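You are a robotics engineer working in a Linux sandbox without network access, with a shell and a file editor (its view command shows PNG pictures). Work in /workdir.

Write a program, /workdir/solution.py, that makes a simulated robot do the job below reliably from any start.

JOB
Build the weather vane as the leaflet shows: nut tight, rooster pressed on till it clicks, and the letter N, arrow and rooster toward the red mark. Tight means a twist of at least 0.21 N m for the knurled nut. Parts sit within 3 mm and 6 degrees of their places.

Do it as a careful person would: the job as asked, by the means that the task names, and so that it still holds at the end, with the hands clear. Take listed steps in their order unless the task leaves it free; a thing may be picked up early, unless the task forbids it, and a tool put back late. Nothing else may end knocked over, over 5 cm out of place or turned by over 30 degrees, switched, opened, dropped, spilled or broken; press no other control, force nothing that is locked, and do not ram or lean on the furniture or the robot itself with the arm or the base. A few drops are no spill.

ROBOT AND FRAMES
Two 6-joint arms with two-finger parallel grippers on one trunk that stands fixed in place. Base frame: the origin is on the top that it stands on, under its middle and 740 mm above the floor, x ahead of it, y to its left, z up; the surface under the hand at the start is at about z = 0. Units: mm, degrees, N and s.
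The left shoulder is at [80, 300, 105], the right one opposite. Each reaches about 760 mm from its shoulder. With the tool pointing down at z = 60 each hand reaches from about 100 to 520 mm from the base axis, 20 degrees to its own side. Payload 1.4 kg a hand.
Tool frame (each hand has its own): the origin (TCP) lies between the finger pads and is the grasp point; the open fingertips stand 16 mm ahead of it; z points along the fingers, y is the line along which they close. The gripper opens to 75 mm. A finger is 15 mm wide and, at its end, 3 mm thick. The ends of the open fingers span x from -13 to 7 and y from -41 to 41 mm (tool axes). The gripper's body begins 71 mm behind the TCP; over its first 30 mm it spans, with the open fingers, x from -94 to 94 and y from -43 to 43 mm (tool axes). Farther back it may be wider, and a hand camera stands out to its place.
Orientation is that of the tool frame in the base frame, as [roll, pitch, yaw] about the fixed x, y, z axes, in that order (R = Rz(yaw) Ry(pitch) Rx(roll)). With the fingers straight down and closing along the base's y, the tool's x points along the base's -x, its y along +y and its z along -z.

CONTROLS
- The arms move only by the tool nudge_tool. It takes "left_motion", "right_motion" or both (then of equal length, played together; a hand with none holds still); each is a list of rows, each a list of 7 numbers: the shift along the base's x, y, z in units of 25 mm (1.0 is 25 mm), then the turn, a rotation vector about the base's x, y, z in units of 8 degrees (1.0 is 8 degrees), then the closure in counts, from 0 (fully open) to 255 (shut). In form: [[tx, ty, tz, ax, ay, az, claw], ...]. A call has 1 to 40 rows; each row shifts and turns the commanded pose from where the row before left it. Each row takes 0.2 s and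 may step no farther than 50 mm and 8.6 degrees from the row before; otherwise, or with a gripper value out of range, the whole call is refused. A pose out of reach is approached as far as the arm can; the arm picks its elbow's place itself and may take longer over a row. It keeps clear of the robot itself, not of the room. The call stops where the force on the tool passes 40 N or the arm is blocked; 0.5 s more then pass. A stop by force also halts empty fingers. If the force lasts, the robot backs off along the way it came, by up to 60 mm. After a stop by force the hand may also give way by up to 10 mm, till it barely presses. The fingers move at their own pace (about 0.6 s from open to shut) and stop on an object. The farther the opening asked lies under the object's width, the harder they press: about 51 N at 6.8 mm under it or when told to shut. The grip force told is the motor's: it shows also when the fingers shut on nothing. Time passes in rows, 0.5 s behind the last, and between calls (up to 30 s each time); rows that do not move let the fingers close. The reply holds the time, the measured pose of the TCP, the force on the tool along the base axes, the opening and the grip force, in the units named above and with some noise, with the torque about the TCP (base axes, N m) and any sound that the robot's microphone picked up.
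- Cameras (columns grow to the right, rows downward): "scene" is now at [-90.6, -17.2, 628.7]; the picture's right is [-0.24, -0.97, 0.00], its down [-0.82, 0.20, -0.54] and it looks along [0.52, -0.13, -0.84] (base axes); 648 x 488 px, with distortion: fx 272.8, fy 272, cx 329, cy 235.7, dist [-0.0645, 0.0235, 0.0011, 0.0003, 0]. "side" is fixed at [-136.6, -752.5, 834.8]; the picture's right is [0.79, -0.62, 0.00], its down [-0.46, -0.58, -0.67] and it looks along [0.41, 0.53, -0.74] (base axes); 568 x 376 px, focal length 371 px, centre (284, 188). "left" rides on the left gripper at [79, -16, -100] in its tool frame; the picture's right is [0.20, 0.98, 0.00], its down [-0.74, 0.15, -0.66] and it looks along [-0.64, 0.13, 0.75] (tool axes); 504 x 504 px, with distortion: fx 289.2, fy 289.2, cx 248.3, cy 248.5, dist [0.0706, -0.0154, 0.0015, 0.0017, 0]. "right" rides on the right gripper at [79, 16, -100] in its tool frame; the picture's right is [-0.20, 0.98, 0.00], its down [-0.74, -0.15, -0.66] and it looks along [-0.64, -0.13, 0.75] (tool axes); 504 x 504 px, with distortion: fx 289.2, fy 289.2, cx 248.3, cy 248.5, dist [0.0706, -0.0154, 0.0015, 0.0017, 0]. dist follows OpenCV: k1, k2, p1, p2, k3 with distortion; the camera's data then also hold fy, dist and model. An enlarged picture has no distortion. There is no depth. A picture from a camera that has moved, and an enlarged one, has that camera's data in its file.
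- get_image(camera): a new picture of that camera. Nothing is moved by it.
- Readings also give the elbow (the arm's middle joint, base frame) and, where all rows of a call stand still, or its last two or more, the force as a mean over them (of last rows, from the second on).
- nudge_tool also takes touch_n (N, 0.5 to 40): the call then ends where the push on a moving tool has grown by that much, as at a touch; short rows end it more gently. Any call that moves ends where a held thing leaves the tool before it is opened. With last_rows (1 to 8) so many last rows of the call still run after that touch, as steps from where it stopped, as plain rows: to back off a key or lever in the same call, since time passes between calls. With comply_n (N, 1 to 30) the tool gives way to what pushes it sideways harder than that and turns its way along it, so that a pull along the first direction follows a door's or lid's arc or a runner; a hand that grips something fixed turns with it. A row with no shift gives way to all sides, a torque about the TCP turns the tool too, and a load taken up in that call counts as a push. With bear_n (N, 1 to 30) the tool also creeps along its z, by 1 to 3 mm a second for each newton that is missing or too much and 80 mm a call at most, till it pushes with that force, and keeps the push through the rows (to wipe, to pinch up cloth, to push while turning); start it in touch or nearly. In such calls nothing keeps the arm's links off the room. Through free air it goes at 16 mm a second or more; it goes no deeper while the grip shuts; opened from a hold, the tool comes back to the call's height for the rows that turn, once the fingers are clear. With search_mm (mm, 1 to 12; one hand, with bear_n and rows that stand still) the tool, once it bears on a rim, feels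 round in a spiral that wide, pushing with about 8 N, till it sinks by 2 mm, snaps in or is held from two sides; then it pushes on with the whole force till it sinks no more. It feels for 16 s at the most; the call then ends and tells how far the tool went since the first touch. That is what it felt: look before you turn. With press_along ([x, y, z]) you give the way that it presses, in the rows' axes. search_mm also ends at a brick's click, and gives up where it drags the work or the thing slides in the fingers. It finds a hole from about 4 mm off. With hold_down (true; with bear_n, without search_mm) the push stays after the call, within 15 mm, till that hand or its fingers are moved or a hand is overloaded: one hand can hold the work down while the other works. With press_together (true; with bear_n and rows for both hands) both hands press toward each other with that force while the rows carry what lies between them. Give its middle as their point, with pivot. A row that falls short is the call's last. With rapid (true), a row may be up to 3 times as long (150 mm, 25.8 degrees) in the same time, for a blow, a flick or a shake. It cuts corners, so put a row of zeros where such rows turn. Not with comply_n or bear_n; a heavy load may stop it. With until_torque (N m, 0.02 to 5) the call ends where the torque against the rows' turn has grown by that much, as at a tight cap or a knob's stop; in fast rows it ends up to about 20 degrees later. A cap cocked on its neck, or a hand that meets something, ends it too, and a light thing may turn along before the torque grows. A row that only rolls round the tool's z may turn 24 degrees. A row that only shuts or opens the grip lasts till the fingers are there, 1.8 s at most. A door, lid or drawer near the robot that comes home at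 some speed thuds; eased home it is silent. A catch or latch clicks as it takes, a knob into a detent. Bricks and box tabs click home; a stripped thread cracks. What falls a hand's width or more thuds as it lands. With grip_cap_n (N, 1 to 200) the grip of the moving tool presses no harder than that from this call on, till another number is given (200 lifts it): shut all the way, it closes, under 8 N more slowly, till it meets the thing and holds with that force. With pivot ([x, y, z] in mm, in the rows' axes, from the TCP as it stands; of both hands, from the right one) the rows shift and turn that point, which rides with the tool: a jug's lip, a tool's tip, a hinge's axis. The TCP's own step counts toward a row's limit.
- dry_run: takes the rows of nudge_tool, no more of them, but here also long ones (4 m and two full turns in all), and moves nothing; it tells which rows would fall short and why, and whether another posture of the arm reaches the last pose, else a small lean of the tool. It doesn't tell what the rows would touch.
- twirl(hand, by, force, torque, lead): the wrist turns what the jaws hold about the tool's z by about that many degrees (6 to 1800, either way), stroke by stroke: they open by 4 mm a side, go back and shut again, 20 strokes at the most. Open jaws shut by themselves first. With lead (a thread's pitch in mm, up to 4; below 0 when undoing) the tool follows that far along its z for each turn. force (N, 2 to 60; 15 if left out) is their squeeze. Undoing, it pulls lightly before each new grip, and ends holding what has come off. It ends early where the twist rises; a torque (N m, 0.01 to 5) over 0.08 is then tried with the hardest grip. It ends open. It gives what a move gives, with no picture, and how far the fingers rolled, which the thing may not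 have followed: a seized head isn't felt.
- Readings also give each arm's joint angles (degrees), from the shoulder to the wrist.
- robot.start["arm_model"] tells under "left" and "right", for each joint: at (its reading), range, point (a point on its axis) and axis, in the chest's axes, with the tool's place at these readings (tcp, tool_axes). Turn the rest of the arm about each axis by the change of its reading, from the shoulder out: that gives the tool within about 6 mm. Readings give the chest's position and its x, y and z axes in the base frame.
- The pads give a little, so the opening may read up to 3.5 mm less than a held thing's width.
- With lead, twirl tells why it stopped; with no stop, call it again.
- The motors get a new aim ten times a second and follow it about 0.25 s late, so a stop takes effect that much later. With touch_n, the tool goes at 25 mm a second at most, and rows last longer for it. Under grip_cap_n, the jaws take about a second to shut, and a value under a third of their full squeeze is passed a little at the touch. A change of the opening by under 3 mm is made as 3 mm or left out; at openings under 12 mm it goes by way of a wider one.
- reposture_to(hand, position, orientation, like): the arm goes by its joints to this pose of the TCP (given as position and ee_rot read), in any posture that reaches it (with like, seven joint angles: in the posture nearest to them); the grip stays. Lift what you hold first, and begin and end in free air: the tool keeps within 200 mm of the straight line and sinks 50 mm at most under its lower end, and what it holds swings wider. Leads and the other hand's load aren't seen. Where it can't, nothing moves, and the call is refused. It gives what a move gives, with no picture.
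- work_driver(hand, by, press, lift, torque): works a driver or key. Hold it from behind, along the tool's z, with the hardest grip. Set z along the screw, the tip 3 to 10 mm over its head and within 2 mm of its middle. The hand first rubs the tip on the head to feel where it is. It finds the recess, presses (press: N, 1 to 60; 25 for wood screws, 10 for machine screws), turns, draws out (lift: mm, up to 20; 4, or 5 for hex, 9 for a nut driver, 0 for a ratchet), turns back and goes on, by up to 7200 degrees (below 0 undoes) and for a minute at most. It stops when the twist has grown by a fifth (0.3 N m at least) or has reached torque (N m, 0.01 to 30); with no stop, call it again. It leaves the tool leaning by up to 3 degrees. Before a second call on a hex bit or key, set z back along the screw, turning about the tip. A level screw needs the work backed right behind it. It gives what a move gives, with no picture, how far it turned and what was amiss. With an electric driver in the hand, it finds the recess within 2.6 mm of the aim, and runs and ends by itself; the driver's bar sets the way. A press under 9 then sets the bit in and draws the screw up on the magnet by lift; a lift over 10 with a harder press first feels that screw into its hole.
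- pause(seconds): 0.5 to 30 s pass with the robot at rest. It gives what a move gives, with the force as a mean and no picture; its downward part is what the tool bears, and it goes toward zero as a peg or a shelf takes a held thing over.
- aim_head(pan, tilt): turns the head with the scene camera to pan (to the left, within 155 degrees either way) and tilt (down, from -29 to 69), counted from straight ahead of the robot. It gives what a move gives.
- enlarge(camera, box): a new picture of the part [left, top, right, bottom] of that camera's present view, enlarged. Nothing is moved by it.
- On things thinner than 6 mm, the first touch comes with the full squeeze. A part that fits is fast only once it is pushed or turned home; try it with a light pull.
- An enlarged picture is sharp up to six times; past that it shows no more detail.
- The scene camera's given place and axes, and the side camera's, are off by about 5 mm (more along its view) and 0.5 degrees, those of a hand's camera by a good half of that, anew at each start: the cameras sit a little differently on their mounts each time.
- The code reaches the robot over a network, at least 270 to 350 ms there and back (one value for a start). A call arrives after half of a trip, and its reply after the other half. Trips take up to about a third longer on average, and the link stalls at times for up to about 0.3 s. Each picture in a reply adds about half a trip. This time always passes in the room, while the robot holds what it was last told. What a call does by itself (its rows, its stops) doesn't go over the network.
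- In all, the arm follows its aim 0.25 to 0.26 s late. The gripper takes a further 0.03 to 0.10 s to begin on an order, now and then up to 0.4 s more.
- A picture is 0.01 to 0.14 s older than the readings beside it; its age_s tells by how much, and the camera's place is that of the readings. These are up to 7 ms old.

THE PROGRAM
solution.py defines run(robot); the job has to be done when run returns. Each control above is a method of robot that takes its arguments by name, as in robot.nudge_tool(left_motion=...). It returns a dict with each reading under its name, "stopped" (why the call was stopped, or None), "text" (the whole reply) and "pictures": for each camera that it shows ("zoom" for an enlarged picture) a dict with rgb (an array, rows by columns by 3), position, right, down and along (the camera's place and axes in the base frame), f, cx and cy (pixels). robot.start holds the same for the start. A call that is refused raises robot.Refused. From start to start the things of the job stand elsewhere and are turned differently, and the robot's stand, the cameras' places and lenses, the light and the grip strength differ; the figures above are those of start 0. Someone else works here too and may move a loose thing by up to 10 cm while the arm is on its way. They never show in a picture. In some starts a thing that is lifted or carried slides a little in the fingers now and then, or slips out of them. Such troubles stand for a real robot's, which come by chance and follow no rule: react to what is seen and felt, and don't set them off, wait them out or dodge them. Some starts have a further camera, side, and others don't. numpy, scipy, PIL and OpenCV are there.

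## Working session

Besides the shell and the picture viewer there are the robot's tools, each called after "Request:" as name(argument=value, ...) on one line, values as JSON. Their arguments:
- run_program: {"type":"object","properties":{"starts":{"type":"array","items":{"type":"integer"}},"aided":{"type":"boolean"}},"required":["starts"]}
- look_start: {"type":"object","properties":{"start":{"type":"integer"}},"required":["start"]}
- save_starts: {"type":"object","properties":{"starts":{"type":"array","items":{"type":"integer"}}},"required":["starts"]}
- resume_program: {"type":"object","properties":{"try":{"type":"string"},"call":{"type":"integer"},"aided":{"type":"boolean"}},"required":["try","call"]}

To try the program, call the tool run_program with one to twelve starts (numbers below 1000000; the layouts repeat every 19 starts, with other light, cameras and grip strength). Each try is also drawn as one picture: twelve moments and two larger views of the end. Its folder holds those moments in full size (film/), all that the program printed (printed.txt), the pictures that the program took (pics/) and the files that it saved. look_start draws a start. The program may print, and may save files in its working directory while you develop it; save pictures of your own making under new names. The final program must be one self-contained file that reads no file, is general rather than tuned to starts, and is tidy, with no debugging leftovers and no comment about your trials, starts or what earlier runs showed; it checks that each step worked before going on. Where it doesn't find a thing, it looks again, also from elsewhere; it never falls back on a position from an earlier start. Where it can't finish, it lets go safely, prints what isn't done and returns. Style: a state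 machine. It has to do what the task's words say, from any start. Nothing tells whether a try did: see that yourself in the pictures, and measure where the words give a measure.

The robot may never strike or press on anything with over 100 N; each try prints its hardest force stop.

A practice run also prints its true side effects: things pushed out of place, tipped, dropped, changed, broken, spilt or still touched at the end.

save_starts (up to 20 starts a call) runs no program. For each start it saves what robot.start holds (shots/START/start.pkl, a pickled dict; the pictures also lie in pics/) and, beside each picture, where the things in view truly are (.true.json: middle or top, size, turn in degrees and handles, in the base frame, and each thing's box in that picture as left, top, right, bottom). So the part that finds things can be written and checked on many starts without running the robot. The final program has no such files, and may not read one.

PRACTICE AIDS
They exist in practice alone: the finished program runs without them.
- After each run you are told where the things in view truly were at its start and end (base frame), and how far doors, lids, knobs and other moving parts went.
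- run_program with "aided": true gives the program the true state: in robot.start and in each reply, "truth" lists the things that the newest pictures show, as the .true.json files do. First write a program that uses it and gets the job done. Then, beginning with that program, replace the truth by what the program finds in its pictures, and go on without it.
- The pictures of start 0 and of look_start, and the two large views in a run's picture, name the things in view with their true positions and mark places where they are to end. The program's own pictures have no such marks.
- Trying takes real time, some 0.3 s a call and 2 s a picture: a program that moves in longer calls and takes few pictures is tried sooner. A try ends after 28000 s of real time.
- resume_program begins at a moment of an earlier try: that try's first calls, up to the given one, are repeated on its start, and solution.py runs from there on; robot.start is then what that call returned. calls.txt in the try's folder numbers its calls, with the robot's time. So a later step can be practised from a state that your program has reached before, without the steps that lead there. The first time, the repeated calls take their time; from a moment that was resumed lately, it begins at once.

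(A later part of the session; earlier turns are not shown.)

```bash
cd /workdir; ls; wc -l src/*.py; ls dev; ls /tmp/new59.py
```

```text
dev
kl.sh
last.sh
mont.py
pics
runs
shots
solution.py
src
src_bak1
src_bak2
src_bak3
start0
v
    18 src/s00_head.py
   168 src/s10_geom.py
   239 src/s20_shape.py
   127 src/s25_parts.py
   221 src/s30_vision.py
   125 src/s32_detect.py
   224 src/s35_belief.py
   150 src/s40_plan.py
   197 src/s50_rig.py
   373 src/s55_grips.py
   151 src/s58_search.py
   105 src/s59_hunt.py
   188 src/s60_skills.py
   220 src/s65_turn.py
   230 src/s70_job.py
  2736 total
__pycache__
bp.py
c1.py
c2.py
c3.py
cal15.py
d1.py
d2.py
dd.py
devrob.py
drops.py
dv.py
e1.py
ed.py
f1.py
f2.py
f3.py
f4.py
f5.py
f6.py
h1.py
h2.py
harness.py
kin.py
lib.py
lint.py
m1.py
m2.py
mk.sh
mv.py
oldfit.py
p1.py
p2.py
p3.py
p4.py
q1.py
q2.py
q3.py
q4.py
r1.py
r2.py
r3.py
refit.py
sim.py
sim2.py
sol_dev.py
t1.py
t2.py
t3.py
t4.py
t5.py
t6.py
t7.py
u1.py
u2.py
u3.py
u4.py
u5.py
u6.py
u7.py
u8.py
/tmp/new59.py
```

```bash
cd /workdir; cat src/s59_hunt.py; cat /tmp/new59.py; cat dev/d2.py; cat dev/dd.py
```

```text
# ---------------------------------------------------------------- finding a part that has fallen or been moved

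LYING = np.array([3, 3, 4, 5, 5, 4])
NOTHING = np.zeros((0, 3, 3))


def blots(rig, camera, part, near, tried):
    """Places within reach where a picture shows the part's colour and nothing is known to be; near and new ones first."""
    view, eye = rig.picture(camera), camera.pose()
    free = cv2.erode(uncovered(view, eye, rig.faces()), np.ones((5, 5), np.uint8))
    spots = grid(range(-100, 700, 4), range(-900, 900, 4), 6)
    shown = read(view, eye, (colour_maps(view, eye, free) > 0) * free, spots, part.colour).astype(np.float32)
    shown *= shoulder_distance(spots) < REACH
    for solid in STAND + rig.things["leaflet"].solids() + rig.things["can"].solids():
        shown *= solid.distance(spots) > 5
    density = cv2.GaussianBlur(shown.reshape(200, -1), (0, 0), part.size / 10).ravel()
    worth = np.where(density > 0.02, np.minimum(density * 4, 0.5) + density / 4 - norm((spots - near)[:, :2]) / 1500, -np.inf)
    for spot in tried:
        worth[norm(spots - spot) < part.size + 10] -= 0.3
    for _ in range(3):
        spot = spots[worth.argmax()]
        if worth.max() > -0.4:
            close = norm(spots - spot) < part.size + 15
            worth[close] = -np.inf
            yield np.average(spots[close], 0, shown[close] + 1e-6)


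def ground(rig, spot):
    """The height at which something that has fallen on this spot comes to lie."""
    return max(height * (rig.things[name].solids()[0].distance(spot * (1, 1, 0) + UP) < 0)
               for name, height in (("base", 17), ("holder", 14)))


def lay(rig, camera, part, spot):
    """How well, and at which pose, the part best fits an enlarged picture if it lies somehow near this spot."""
    shape, reach = SHAPES[part.name], 0.3 * part.size + 30
    spot = np.r_[spot[:2], ground(rig, spot)]
    view = rig.picture(camera, spot + circle(part.size + reach, 10), 0)
    eye, trials, best = inverse(camera.pose()), [], (0, None)
    for rest in part.rests:
        for turn in np.arange(0, 1 if shape.round and lean(rest) < 1 else 360, max(2, 240 / part.size)):
            guess, middle = eye @ pose(rz(turn), spot) @ rest, carry(eye, spot)
            edges = Edges(view, shape, guess, NOTHING, 150)
            pixels, score = best_shift(view, edges, min(reach * edges.scale, 200))
            ray = view.ray(view.project(middle) + pixels)
            trials.append((score, shift(*ray * (middle @ eye[:3, 2]) / (ray @ eye[:3, 2]) - middle) @ guess))
    root = np.kron(np.eye(2), eye[:3, :3]) * LYING
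    faces = carry(eye, rig.faces())
    for _, guess in sorted(trials, key=lambda trial: -trial[0])[:10]:
        match = Match(view, shape, guess, root @ root.T, faces)
        worth = match.found * min(match.count / 60, 1) * min(match.unhidden / 0.6, 1)
        best = max(best, (worth, camera.pose() @ match.pose), key=lambda entry: entry[0])
    return best


def make_sure(rig, part, where):
    """Looks closely from several sides at what seems to be the part; if it is, its pose is known afterwards."""
    thing, seen = rig.things[part.name], 0
    points = carry(where, thing.shape.hull())
    thing.suspect(where, 1)
    for camera in close_views(rig, points, (0, 0, 200 + part.size)):
        found, where = lay(rig, camera, part, points.mean(0))
        if found < 0.55:
            thing.forget()
            return False
    thing.put(None, where, LYING * (1, 1, 2, 1.5, 1.5, 1))
    for camera in close_views(rig, thing.points(), *[(yaw, 25, 170 + part.size) for yaw in (0, -55, 55)]):
        seen += bool(look(rig, camera, {thing: NUDGED}, margin=20))
    if seen < 2:
        thing.forget()
        return False
    lies_flat(rig, part)
    rig.fence.admit(thing.pose()[:3, 3])
    return True


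def lies_flat(rig, part):
    """A part that seems to lie on the table in one of its natural ways is taken to do so exactly."""
    thing = rig.things[part.name]
    where = thing.pose()
    if thing.points()[:, 2].min() < 3.5:
        ups = np.array([(rest @ symmetry)[2, :3] for rest in part.rests for symmetry in part.symmetries])
        up = where[:3, :3] @ ups[np.argmax(ups @ where[2, :3])]
        if up[2] > np.cos(7 * DEG) and not (thing.shape.sphere and abs(where[2, 2]) < 0.9):
            middle = thing.points().mean(0)
            where = shift(*middle) @ pose(from_rotvec(np.cross(up, UP) / DEG)) @ shift(*-middle) @ where
        where = shift(z=-carry(where, thing.shape.hull(2))[:, 2].min()) @ where
        rig.belief.learn(thing.pose, where, np.diag([0, 0, 4, 1, 1, 0]))


def hunt(rig, part, near, first):
    """Finds a part that was lost near a place, with the first cameras and then from ever more places."""
    thing, tried = rig.things[part.name], []
    thing.forget()
    for count, camera in enumerate(itertools.chain(first, all_views(rig, [thing]))):
        for spot in [*blots(rig, camera, part, near, tried), *[near] * (count < 8)]:
            tried.append(spot)
            found, where = lay(rig, camera, part, spot)
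            if found <= 0.5:
                thing.suspect(where, found)
            elif make_sure(rig, part, where):
                return
    raise Trouble(f"the {part.name} is nowhere to be seen")


GROUNDS = ("base", "holder", "stand")  # flat things on which a part may come to lie


class Site:
    """Pictures of the place where a part seems to lie, sampled at the cells of a box so that many poses can be tried."""

    def __init__(self, part, spot):
        self.part, self.shape, self.sights = part, SHAPES[part.name], []
        self.cell, self.spot = np.clip(part.size / 11, 2, 4.5), np.r_[spot[:2], 0]
        self.reach = int((20 + 0.45 * part.size) / self.cell)
        self.points = self.shape.hull(part.size / 5)
        self.middle = (self.points.min(0) + self.points.max(0)) / 2
        self.span = int(norm(self.points - self.middle).max() / self.cell) + 3
        self.sparse = copy.copy(self.shape)
        self.sparse.sharp, self.sparse.smooth = (rows[::len(self.shape.sharp) // 120 + 1] for rows in (self.shape.sharp, self.shape.smooth))

    def extent(self):
        return self.spot + circle(self.reach * self.cell + self.part.size, 15)

    def add(self, view, eye, faces, free):
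        side = np.arange(-self.reach - self.span, self.reach + self.span + 1)
        cells = grid(np.arange(-3, 2 * self.span + self.rise), side, side)[:, ::-1] * self.cell + self.spot
        wide = np.ones((2 * int(0.6 * self.cell * view.focal[0] / norm(eye[:3, 3] - self.spot)) + 1,) * 2, np.uint8)
        colour = cv2.dilate(colour_maps(view, eye, free)[self.part.colour], wide, iterations=2)
        maps = np.array([(cv2.dilate(response * free, wide) * (0.75 + 0.25 * colour) - 0.25) * free for response in view.responses(1)])
        volume = (read(view, eye, maps, cells, slice(None)) * 100).astype(np.int8).reshape(12, -1, len(side), len(side))
        windows = np.lib.stride_tricks.sliding_window_view(volume, (self.rise, 2 * self.reach + 1, 2 * self.reach + 1), (1, 2, 3))
        self.sights.append((view, inverse(eye), carry(inverse(eye), faces), windows))

    @property
    def rise(self):
        return int(32 / self.cell)

    def best_place(self, rot):
        """The score and the pose of the part's best place when it is turned like this."""
        where = pose(rot, self.spot - np.r_[(rot @ self.middle)[:2], (self.points @ rot[2]).min()])
        total = 0
        for view, eye, _, windows in self.sights:
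            points, normals, _, outer = self.sparse.outline_from(inverse(eye @ where)[:3, 3])
            x, y = (eye[:2, :3] @ rot) @ normals.T
            cells = np.round((carry(where, points) - self.spot) / self.cell).astype(int) + (self.span, self.span, 3)
            total += windows[np.round(np.arctan2(y, x) / DEG / 15).astype(int) % 12, *cells.T[::-1]].sum(0, np.int16)
        z, y, x = np.unravel_index(total.argmax(), total.shape)
        return total.max(), shift(*np.array([x - self.reach, y - self.reach, z]) * self.cell) @ where

    def guesses(self, random):
        """Likely poses, the best first: turns are drawn, mostly near the natural rests, and then near the best so far."""
        rests = np.array([rest[:3, :3] for rest in self.part.rests + [np.eye(4)]])
        rots, found = rz(random.uniform(0, 360, 1500)) @ rests[random.integers(len(rests), size=1500)], []
        spread = random.choice((3, 12, 25, 80), (1500, 1))
        for count, repeats, step in ((100, 7, 7), (40, 10, 3), (8, 0, 0)):
            rots = Rotation.from_rotvec(random.normal(size=(len(rots), 3)) * spread * DEG).as_matrix() @ rots
            ranked, found = sorted(found + [self.best_place(rot) for rot in rots], key=lambda entry: -entry[0]), []
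            marks = np.zeros((0, 3, 3))
            for score, where in ranked:
                mark = carry(where, self.marks)
                if len(found) < count and (norm(marks - mark).max(1) > 2.5 * self.cell).all():
                    found.append((score, where))
                    marks = np.vstack([marks, [mark]])
            rots, spread = np.repeat([where[:3, :3] for _, where in found], repeats, 0), step
        return found

    @property
    def marks(self):
        return self.middle + self.part.size * np.eye(3) * (0 if self.shape.round else 1, 0 if self.shape.round else 1, 1)

    def fit(self, where):
        """The evidence for a pose in all the pictures, the share of its edges that are found, and the refined pose."""
        covariance, matches = np.diag(np.square([self.cell] * 3 + [4, 4, 4])), []
        for view, eye, faces, _ in self.sights:
            turn = np.kron(np.eye(2), eye[:3, :3])
            mine, noise = turn @ covariance @ turn.T, np.diag(np.square([1, 1, 1, 0.5, 0.5, 0.5]))
            matches.append(match := Match(view, self.shape, eye @ where, mine + noise, faces))
            share = mine @ np.linalg.inv(mine + noise)
            where = moved(where, turn.T @ share @ difference(match.pose, eye @ where))
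            gain = mine @ np.linalg.inv(np.eye(6) + match.information @ (mine + noise)) @ match.information
            covariance = turn.T @ (mine - gain @ mine) @ turn
        found, counts = np.array([(match.found, match.count) for match in matches]).T
        return (found - 0.5) @ counts, found @ counts / (counts.sum() + 10), where
from dd import *
import lib,sys
CUR['robot']=None
if os.path.exists('/tmp/new59.py'): exec(open('/tmp/new59.py').read(),vars(lib))
rng=np.random.default_rng(0);ims=[]
for d in drops(sys.argv[2:]):
    if not d['close']: continue
    rig=d['rig'];part=PARTS[d['name']];t0=time.time()
    site=lib.Site(part,d['c']+rng.uniform(-1,1,3)*12)
    for s in d['close'][:3]:
        v=as_view(s);allf=np.vstack([s['arms'],known_faces(rig)])
        free=uncovered(v,s['pose'],np.vstack([s['arms'],known_faces(rig,('can','leaflet','holder','base','stand'))]))
        site.add(v,s['pose'],allf,free)
    t1=time.time();g=site.guesses(rng);t2=time.time()
    fits=[site.fit(w) for _,w in g];k=int(np.argmax([f[0] for f in fits]));ev,fo,W=fits[k]
    pts=carry(W,site.shape.hull(2));mid=carry(W,site.middle)
    others=[f for f in fits if norm(carry(f[2],site.marks)-carry(W,site.marks)).max()>8]
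    print('%-18s k%d ev %.0f found %.2f | other %s | tilt %.0f mid err %s low %.0f | %.0f %.0f %.0f s'%(d['tag'],k,ev,fo,'%.0f %.2f'%max(f[:2] for f in others) if others else '-',lean(W),(mid-d['c']).round(),pts[:,2].min(),t1-t0,t2-t1,time.time()-t2),flush=True)
    view,eye,faces,_=site.sights[min(1,len(site.sights)-1)];im=view.rgb[...,::-1].copy();overlay(view,site.shape,eye@W,faces,(255,0,0),im)
    im=cv2.resize(im,(256,256),interpolation=cv2.INTER_AREA);cv2.putText(im,d['tag'],(3,16),0,0.55,(0,0,255),2);ims.append(im)
montage(ims,6,'/workdir/v/%s.png'%sys.argv[1])
"""Loads the recorded drops."""
from harness import *
import glob
def as_view(s):
    v=View(dict(right=(1,0,0),down=(0,1,0),along=(0,0,1),position=(0,0,0),f=s['focal'][0],fy=s['focal'][1],cx=s['centre'][0]+.5,cy=s['centre'][1]+.5,rgb=s['rgb']));v.valid=s['valid'];return v
def drops(names=None,pattern='0*'):
    for f in sorted(glob.glob('/workdir/runs/%s/drop_*.pkl'%pattern)):
        if names and f[f.rindex('_')+1:-4] not in names: continue
        d=pickle.load(open(f,'rb'))
        if not d['truth']: continue
        for t in d['rig'].things.values(): t.shape=SHAPES[t.name]
        d['tag']='%d %s t%d'%(d['start'],d['name'],d['truth']['tilt']);d['c']=np.array(d['truth']['centre'],float)
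        yield d
def known_faces(rig,skip=('can','leaflet')): return np.vstack([carry(t.pose(),t.shape.faces) for t in rig.things.values() if t.known() and t.name not in skip])
def montage(ims,cols,out='/workdir/v/a.png'):
    while len(ims)%cols: ims.append(ims[0]*0)
    cv2.imwrite(out,np.vstack([np.hstack(ims[k:k+cols]) for k in range(0,len(ims),cols)]))
```

```bash
cd /workdir; cat src/s00_head.py src/s10_geom.py src/s20_shape.py
```

```text
"""Builds the weather vane of the leaflet with two arms."""
import copy
import functools
import itertools

import cv2
import numpy as np
from scipy.spatial.transform import Rotation

DEG = np.pi / 180
UP = np.array([0.0, 0.0, 1.0])
HANDS = ("right", "left")


class Trouble(Exception):
    """A step did not work out."""


# ---------------------------------------------------------------- poses

def _turn(angle, i, j):
    """Rotation matrices that turn axis i toward axis j; angle (degrees) may be an array."""
    angle = np.asarray(angle, float) * DEG
    m = np.zeros(angle.shape + (3, 3))
    m[..., 3 - i - j, 3 - i - j] = 1
    m[..., i, i] = m[..., j, j] = np.cos(angle)
    m[..., j, i] = np.sin(angle)
    m[..., i, j] = -m[..., j, i]
    return m


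def rx(angle):
    return _turn(angle, 1, 2)


def ry(angle):
    return _turn(angle, 2, 0)


def rz(angle):
    return _turn(angle, 0, 1)


def pose(rot=np.eye(3), at=(0, 0, 0)):
    m = np.eye(4)
    m[:3, :3], m[:3, 3] = rot, at
    return m


def spin(angle):
    return pose(rz(angle))


def shift(x=0.0, y=0.0, z=0.0):
    return pose(at=(x, y, z))


def about(frame, angles, tool):
    """A tool's poses as it turns, with a frame, about that frame's upright axis."""
    return np.array([frame @ spin(angle) for angle in angles]) @ tool


def inverse(m):
    return pose(m[:3, :3].T, -m[:3, :3].T @ m[:3, 3])


def carry(m, points):
    return np.asarray(points, float) @ m[:3, :3].T + m[:3, 3]


def to_rotvec(rot):
    return Rotation.from_matrix(rot).as_rotvec() / DEG


def from_rotvec(vector):
    return cv2.Rodrigues(np.asarray(vector, float) * DEG)[0]


def twist(six):
    """The pose made of a shift (mm) and a rotation vector (degrees)."""
    return pose(from_rotvec(six[3:]), six[:3])


def moved(m, six):
    """Pose m shifted along, and turned on the spot about, the outer frame's axes."""
    return pose(from_rotvec(six[3:]) @ m[:3, :3], m[:3, 3] + six[:3])


def difference(a, b):
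    """The six numbers for which moved(b, six) is a."""
    return np.r_[a[:3, 3] - b[:3, 3], to_rotvec(a[:3, :3] @ b[:3, :3].T)]


def norm(v):
    return np.linalg.norm(v, axis=-1)


def unit(v):
    v = np.asarray(v, float)
    return v / np.maximum(norm(v), 1e-9)[..., None]


def dot(a, b):
    return (a * b).sum(-1)


def wrap(angle, period=360):
    return (angle + period / 2) % period - period / 2


def heading(m):
    return np.arctan2(m[1, 0], m[0, 0]) / DEG


def lean(m):
    return np.arccos(np.clip(m[2, 2], -1, 1)) / DEG


# ---------------------------------------------------------------- arm kinematics

FINGERS_DOWN = np.diag([-1.0, 1.0, -1.0])
SIDE = {"right": 1, "left": -1}
SHOULDER = {hand: np.array([60.0, -300.0 * side, 105.0]) for hand, side in SIDE.items()}
UPPER_ARM = np.array([0.0, 0.0, 264.0])
FOREARM = np.array([-60.0, 0.0, 245.0])
WRIST = np.array([0.0, 0.0, -73.9])
HAND = np.array([44.0, 0.0, 166.3])
STIFFNESS = np.array([500, 500, 500, 10, 10, 10])  # N m to the radian
LIMITS = {hand: np.array([sorted((-148 * side, 173 * side)), (-88, 118), (2, 175), (-88, 88), (-88, 88), (-118, 118)], float)
          for hand, side in SIDE.items()}


def tool_pose(at, yaw=0.0, tilt=0.0):
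    """Fingers down, closing level; a positive tilt swings the fingertips toward yaw and lowers the camera."""
    return pose(rz(yaw) @ ry(-tilt) @ FINGERS_DOWN, at)


def links(hand, q):
    """Origin and axes of upper arm, forearm, wrist and tool; q may hold many sets of joint angles."""
    q = np.asarray(q, float)
    base = rz(q[..., 0])
    upper = base @ ry(q[..., 1])
    fore = upper @ ry(q[..., 2])
    wrist = fore @ ry(q[..., 3] - 180)
    tool = wrist @ rx(q[..., 4]) @ rz(q[..., 5]) @ FINGERS_DOWN
    shoulder = SHOULDER[hand] + 20 * base[..., 0]
    elbow = shoulder + upper @ UPPER_ARM
    joint = elbow + fore @ FOREARM
    return (shoulder, upper), (elbow, fore), (joint, wrist), (joint + wrist @ WRIST + tool @ HAND, tool)


def forward(hand, q):
    at, rot = links(hand, q)[3]
    return pose(rot, at)


def backward(hand, m):
    """Joint angles that put the tool at pose m (or at many poses); where the arm is too short it is fully stretched."""
    joint = m[..., :3, 3] - m[..., :3, :3] @ HAND - SHOULDER[hand]
    swing = np.arctan2(joint[..., 1], joint[..., 0]) / DEG
    rot = rz(-swing) @ m[..., :3, :3] @ FINGERS_DOWN
    pitch = np.arctan2(rot[..., 0, 2], rot[..., 2, 2]) / DEG
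    wrist = ry(pitch) @ WRIST
    out, up = norm(joint[..., :2]) - 20 - wrist[..., 0], joint[..., 2] - wrist[..., 2]
    a, b = norm(UPPER_ARM), norm(FOREARM)
    bend = np.arccos(np.clip((out * out + up * up - a * a - b * b) / (2 * a * b), -1, 1))
    shoulder = (np.arctan2(out, up) - np.arctan2(b * np.sin(bend), a + b * np.cos(bend))) / DEG
    elbow = (bend - np.arctan2(FOREARM[0], FOREARM[2])) / DEG
    return np.stack([swing, shoulder, elbow, pitch + 180 - shoulder - elbow, np.arcsin(np.clip(-rot[..., 1, 2], -1, 1)) / DEG,
                     np.arctan2(rot[..., 1, 0], rot[..., 1, 1]) / DEG], -1)


def give(hand, q, point):
    """Degrees by which the joints' aims must lead for each newton pressed down at a point (given in the tool's frame)."""
    at, rot = links(hand, q[..., None, :] + np.r_[np.zeros((1, 6)), 0.01 * np.eye(6)])[3]
    height = at[..., 2] + dot(rot[..., 2, :], point[..., None, :])
    return (height[..., :1] - height[..., 1:]) / 0.01 / 1000 / DEG ** 2 / STIFFNESS


def joint_room(hand, q):
    """Degrees left to the nearest joint limit; the elbow keeps away from full stretch, the wrist from over the shoulder."""
    limbs, pitches = np.array([UPPER_ARM, FOREARM, -WRIST]), np.cumsum(q[..., 1:4], -1) * DEG
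    out = np.cos(pitches) @ limbs[:, 0] + np.sin(pitches) @ limbs[:, 2]
    return np.min([(q - LIMITS[hand][:, 0]).min(-1), (LIMITS[hand][:, 1] - q).min(-1), q[..., 2] - 28, out / 3 - 8], 0)


# ---------------------------------------------------------------- shapes

BLACK, COPPER, BRASS, STEEL, WOOD, RED, GREEN, TABLE = range(8)
UPRIGHT = pose(rx(90))  # an outline drawn in x and y stands up in x and z


def rectangle(length, width, x=0.0, y=0.0):
    return np.array([(-1, -1), (1, -1), (1, 1), (-1, 1)]) * (length / 2, width / 2) + (x, y)


def triangulate(outline):
    """Ear clipping of an anticlockwise outline, as index triples."""
    def area(a, b, c):
        return (b[0] - a[0]) * (c[1] - a[1]) - (b[1] - a[1]) * (c[0] - a[0])

    left, found = list(range(len(outline))), []
    while len(left) > 2:
        for k in range(len(left)):
            ear = left[k - 2], left[k - 1], left[k]
            a, b, c = outline[list(ear)]
            if area(a, b, c) > 0 and not any(min(area(a, b, p), area(b, c, p), area(c, a, p)) > 0
                                             for p in outline[[i for i in left if i not in ear]]):
                break
        found.append(ear)
        left.remove(ear[1])
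    return found


class Solid:
    """An obstacle: a box, or (with two sizes) a cylinder, about the origin of a frame."""

    def __init__(self, frame, *size):
        self.frame, self.half = frame, np.array(size, float) / 2

    def at(self, frame):
        return Solid(frame @ self.frame, *(2 * self.half))

    def distance(self, points):
        local = (points - self.frame[:3, 3]) @ self.frame[:3, :3]
        if len(self.half) == 2:
            local = np.stack([norm(local[..., :2]), local[..., 2]], -1)
        beyond = np.abs(local) - self.half
        return norm(np.maximum(beyond, 0)) + np.minimum(beyond.max(-1), 0)

    def near(self, low, high):
        middle = self.frame[:3, 3]
        return norm(middle - np.clip(middle, low, high)) < norm(self.half) + 100


class Fence:
    """The end of the room that counts as free: it lies a little beyond the robot and the things of the job."""
    SIDES = rz(np.arange(0, 360, 10))[..., 0]

    def __init__(self):
        self.extent = np.full(len(self.SIDES), -np.inf)

    def admit(self, point):
        self.extent = np.maximum(self.extent, self.SIDES @ point + 270)

    def distance(self, points):
        return (self.extent - points @ self.SIDES.T).min(-1)

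    def near(self, low, high):
        return self.distance(np.array(list(itertools.product(*zip(low, high))))).min() < 100


def block(length, width, low, high, x=0.0, y=0.0):
    return Solid(shift(x, y, (low + high) / 2), length, width, high - low)


def post(diameter, low, high, x=0.0, y=0.0):
    return Solid(shift(x, y, (low + high) / 2), diameter, high - low)


class Shape:
    """A thing's edges, to be matched in pictures, its faces, which hide edges, and solids that enclose it."""

    def __init__(self, step=1.5, round=False):
        self.step, self.round = step, round
        self.sharp = np.zeros((0, 13))   # point, tangent, both faces' normals, colour
        self.smooth = np.zeros((0, 10))  # point on an axis, axis, radius, normal (radial, axial), colour
        self.faces = np.zeros((0, 3, 3))
        self.sphere = None
        self.solids = []

    def _sharp(self, frame, colour, points, *directions):
        rot = frame[:3, :3].T
        columns = [carry(frame, points)] + [np.broadcast_to(d, points.shape) @ rot for d in directions]
        self.sharp = np.vstack([self.sharp, np.c_[np.hstack(columns), np.full(len(points), colour)]])

    def _fractions(self, length):
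        count = max(1, int(round(length / self.step)))
        return ((np.arange(count) + 0.5) / count)[:, None]

    def edge(self, a, b, one, other, colour, frame=np.eye(4)):
        a, b = np.asarray(a, float), np.asarray(b, float)
        self._sharp(frame, colour, a + (b - a) * self._fractions(norm(b - a)), unit(b - a), one, other)
        return self

    def mark(self, outline, z, colour, frame=np.eye(4)):
        """An outline on a face: paint, or the rim of a hole."""
        for a, b in zip(outline, np.roll(outline, -1, 0)):
            self.edge((*a, z), (*b, z), UP, UP, colour, frame)
        return self

    def loft(self, sections, colour, frame=np.eye(4)):
        """A body through level sections, each an (outline, z), listed from below; the outlines run anticlockwise."""
        rings = np.array([np.c_[outline, np.full(len(outline), z)] for outline, z in sections], float)
        ahead = np.roll(rings, -1, 1)
        walls = unit(np.cross(ahead[1:] - rings[:-1], rings[1:] - ahead[:-1]))
        ends = np.tile(UP, (1, rings.shape[1], 1))
        normals = np.concatenate([-ends, walls, ends])
        for k, n in np.ndindex(rings.shape[:2]):
            if normals[k, n] @ normals[k + 1, n] < 0.85:
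                self.edge(rings[k, n], ahead[k, n], normals[k, n], normals[k + 1, n], colour, frame)
            if k and normals[k, n] @ normals[k, n - 1] < 0.85:
                self.edge(rings[k - 1, n], rings[k, n], normals[k, n], normals[k, n - 1], colour, frame)
        low, high = rings.min((0, 1)), rings.max((0, 1))
        self.solids.append(Solid(frame @ shift(*(low + high) / 2), *(high - low)))
        ears = np.array(triangulate(rings[0, :, :2]))
        faces = [np.stack(corners, 2).reshape(-1, 3, 3) for corners in
                 ((rings[:-1], ahead[:-1], ahead[1:]), (rings[:-1], ahead[1:], rings[1:]))]
        self.faces = np.vstack([self.faces, carry(frame, np.vstack(faces + [rings[-1][ears], rings[0][ears[:, ::-1]]]))])
        return self

    def prism(self, outline, low, high, colour, frame=np.eye(4)):
        outline = np.asarray(outline, float)
        if cv2.contourArea(outline.astype(np.float32), True) < 0:
            outline = outline[::-1]
        return self.loft([(outline, low), (outline, high)], colour, frame)

    def box(self, length, width, low, high, colour, x=0.0, y=0.0, frame=np.eye(4)):
        return self.prism(rectangle(length, width, x, y), low, high, colour, frame)

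    def ring(self, radius, z, colour, frame=np.eye(4), one=(0, 1), other=(0, 1)):
        """A circular edge between two faces with the given (radial, axial) normals."""
        out = rz(360 * self._fractions(2 * np.pi * radius)[:, 0])[..., 0]
        self._sharp(frame, colour, out * radius + z * UP, np.cross(UP, out),
                    out * one[0] + UP * one[1], out * other[0] + UP * other[1])
        return self

    def bore(self, radius, height, colour):
        return self.ring(radius, 0, colour, one=(0, -1), other=(0, -1)).ring(radius, height, colour)

    def lathe(self, profile, colour, frame=np.eye(4), hides=True):
        """A turned body; profile lists (radius, z) from below."""
        profile = np.array([(0, profile[0][1]), *profile, (0, profile[-1][1])], float)
        normals = unit(np.diff(profile, axis=0)[:, ::-1] * (1, -1))
        for k in range(1, len(profile) - 1):
            if normals[k - 1] @ normals[k] < 0.85 and profile[k, 0] > 1:
                self.ring(*profile[k], colour, frame, normals[k - 1], normals[k])
        for a, b, normal in zip(profile, profile[1:], normals):
            if normal[0] > 0.05:
                r, z = (a + (b - a) * self._fractions(norm(b - a))).T
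                rest = np.tile([*normal, colour], (len(r), 1))
                rows = np.c_[carry(frame, z[:, None] * UP), np.tile(frame[:3, 2], (len(r), 1)), r, rest]
                self.smooth = np.vstack([self.smooth, rows])
        return self._turned_faces(profile, frame) if hides else self

    def _turned_faces(self, profile, frame):
        self.solids.append(post(2 * profile[:, 0].max(), profile[0, 1], profile[-1, 1]).at(frame))
        spokes = rz(np.linspace(0, 360, 13))[..., 0]
        grid = spokes * profile[:, None, :1] + UP * profile[:, None, 1:]
        a, b, c, d = grid[:-1, :-1], grid[:-1, 1:], grid[1:, 1:], grid[1:, :-1]
        faces = np.vstack([np.stack(corners, 2).reshape(-1, 3, 3) for corners in ((a, b, c), (a, c, d))])
        self.faces = np.vstack([self.faces, carry(frame, faces)])
        return self

    def ball(self, radius, height, colour):
        """A sphere with flat top and bottom."""
        self.sphere = radius, height / 2, colour
        angles = np.linspace(-1, 1, 6) * np.arcsin(height / 2 / radius)
        normals = np.c_[np.cos(angles), np.sin(angles)]
        profile = normals * radius + (0, height / 2)
        self.ring(*profile[0], colour, one=normals[0], other=(0, -1)).ring(*profile[-1], colour, one=normals[-1])
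        return self._turned_faces(np.vstack([(0, 0), profile, (0, height)]), np.eye(4))

    def add(self, other, frame):
        self._sharp(frame, other.sharp[:, 12], *(other.sharp[:, k:k + 3] for k in (0, 3, 6, 9)))
        smooth = np.c_[carry(frame, other.smooth[:, :3]), other.smooth[:, 3:6] @ frame[:3, :3].T, other.smooth[:, 6:]]
        self.smooth = np.vstack([self.smooth, smooth])
        self.faces = np.vstack([self.faces, carry(frame, other.faces)])
        self.solids += [solid.at(frame) for solid in other.solids]
        return self

    def hull(self, spacing=6):
        """Sparse points that span the shape."""
        points = self.sharp[:, :3]
        if self.sphere:
            points = np.vstack([points, self.faces.reshape(-1, 3)])
        points = np.vstack([points, self.smooth[:, :3]])
        return points[np.unique(np.round(points / spacing), axis=0, return_index=True)[1]]

    def outline_from(self, eye):
        """Edge points that face the eye, the normals of their planes of sight, colours, and which lie on the outline."""
        point, tangent, one, other = (self.sharp[:, k:k + 3] for k in (0, 3, 6, 9))
        sight = unit(eye - point)
        facing = np.c_[dot(one, sight), dot(other, sight)]
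        keep = facing.max(1) > 0.02
        normal = unit(np.cross(tangent, sight))
        normal *= np.where(dot(normal, one + other) < 0, -1, 1)[:, None]
        found = [(point[keep], normal[keep], self.sharp[keep, 12], facing.min(1)[keep] <= 0.02)]
        centre, axis = self.smooth[:, :3], self.smooth[:, 3:6]
        radius, radial, axial, colour = self.smooth[:, 6:].T
        height = dot(eye - centre, axis)
        across = eye - centre - height[:, None] * axis
        cosine = (radial * radius - axial * height) / (radial * norm(across) + 1e-9)
        keep = np.abs(cosine) < 1
        for sign in (1, -1):
            sine = sign * np.sqrt(np.maximum(1 - cosine ** 2, 0))
            out = unit(across) * cosine[:, None] + np.cross(axis, unit(across)) * sine[:, None]
            found.append(((centre + out * radius[:, None])[keep], (out * radial[:, None] + axis * axial[:, None])[keep],
                          colour[keep], np.ones(keep.sum(), bool)))
        if self.sphere:
            radius, middle, colour = self.sphere
            sight, cosine = unit(eye - middle * UP), min(radius / norm(eye - middle * UP), 1)
            circle = rz(360 * self._fractions(2 * np.pi * radius)[:, 0])[..., 0][:, :2] @ np.linalg.svd(sight[None])[2][1:]
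            normal = sight * cosine + circle * np.sqrt(1 - cosine ** 2)
            normal = normal[np.abs(normal[:, 2]) * radius < middle]
            found.append((normal * radius + middle * UP, normal, np.full(len(normal), colour), np.ones(len(normal), bool)))
        return [np.concatenate(column) for column in zip(*found)]


def hidden(points, faces, slack=0.8):
    """Which points lie behind a face; both are given in a camera's frame."""
    if not len(points) or not len(faces):
        return np.zeros(len(points), bool)
    spots = points[:, :2] / points[:, 2:]
    beside = ((faces[..., :2] < spots.min(0) * faces[..., 2:]).all(1) | (faces[..., :2] > spots.max(0) * faces[..., 2:]).all(1))
    faces = faces[~beside.any(1) & (faces[..., 2].min(1) < points[:, 2].max())]
    normals = np.cross(faces[:, 1] - faces[:, 0], faces[:, 2] - faces[:, 0])
    offsets = dot(normals, faces[:, 0])
    faces, normals, offsets = (a[offsets < -1e-6] for a in (faces, normals, offsets))
    inside = points @ normals.T * (1 - slack / norm(points))[:, None] < offsets
    for k in range(3):
        inside &= points @ np.cross(faces[:, k - 1], faces[:, k]).T <= 0
    return inside.any(1)
```

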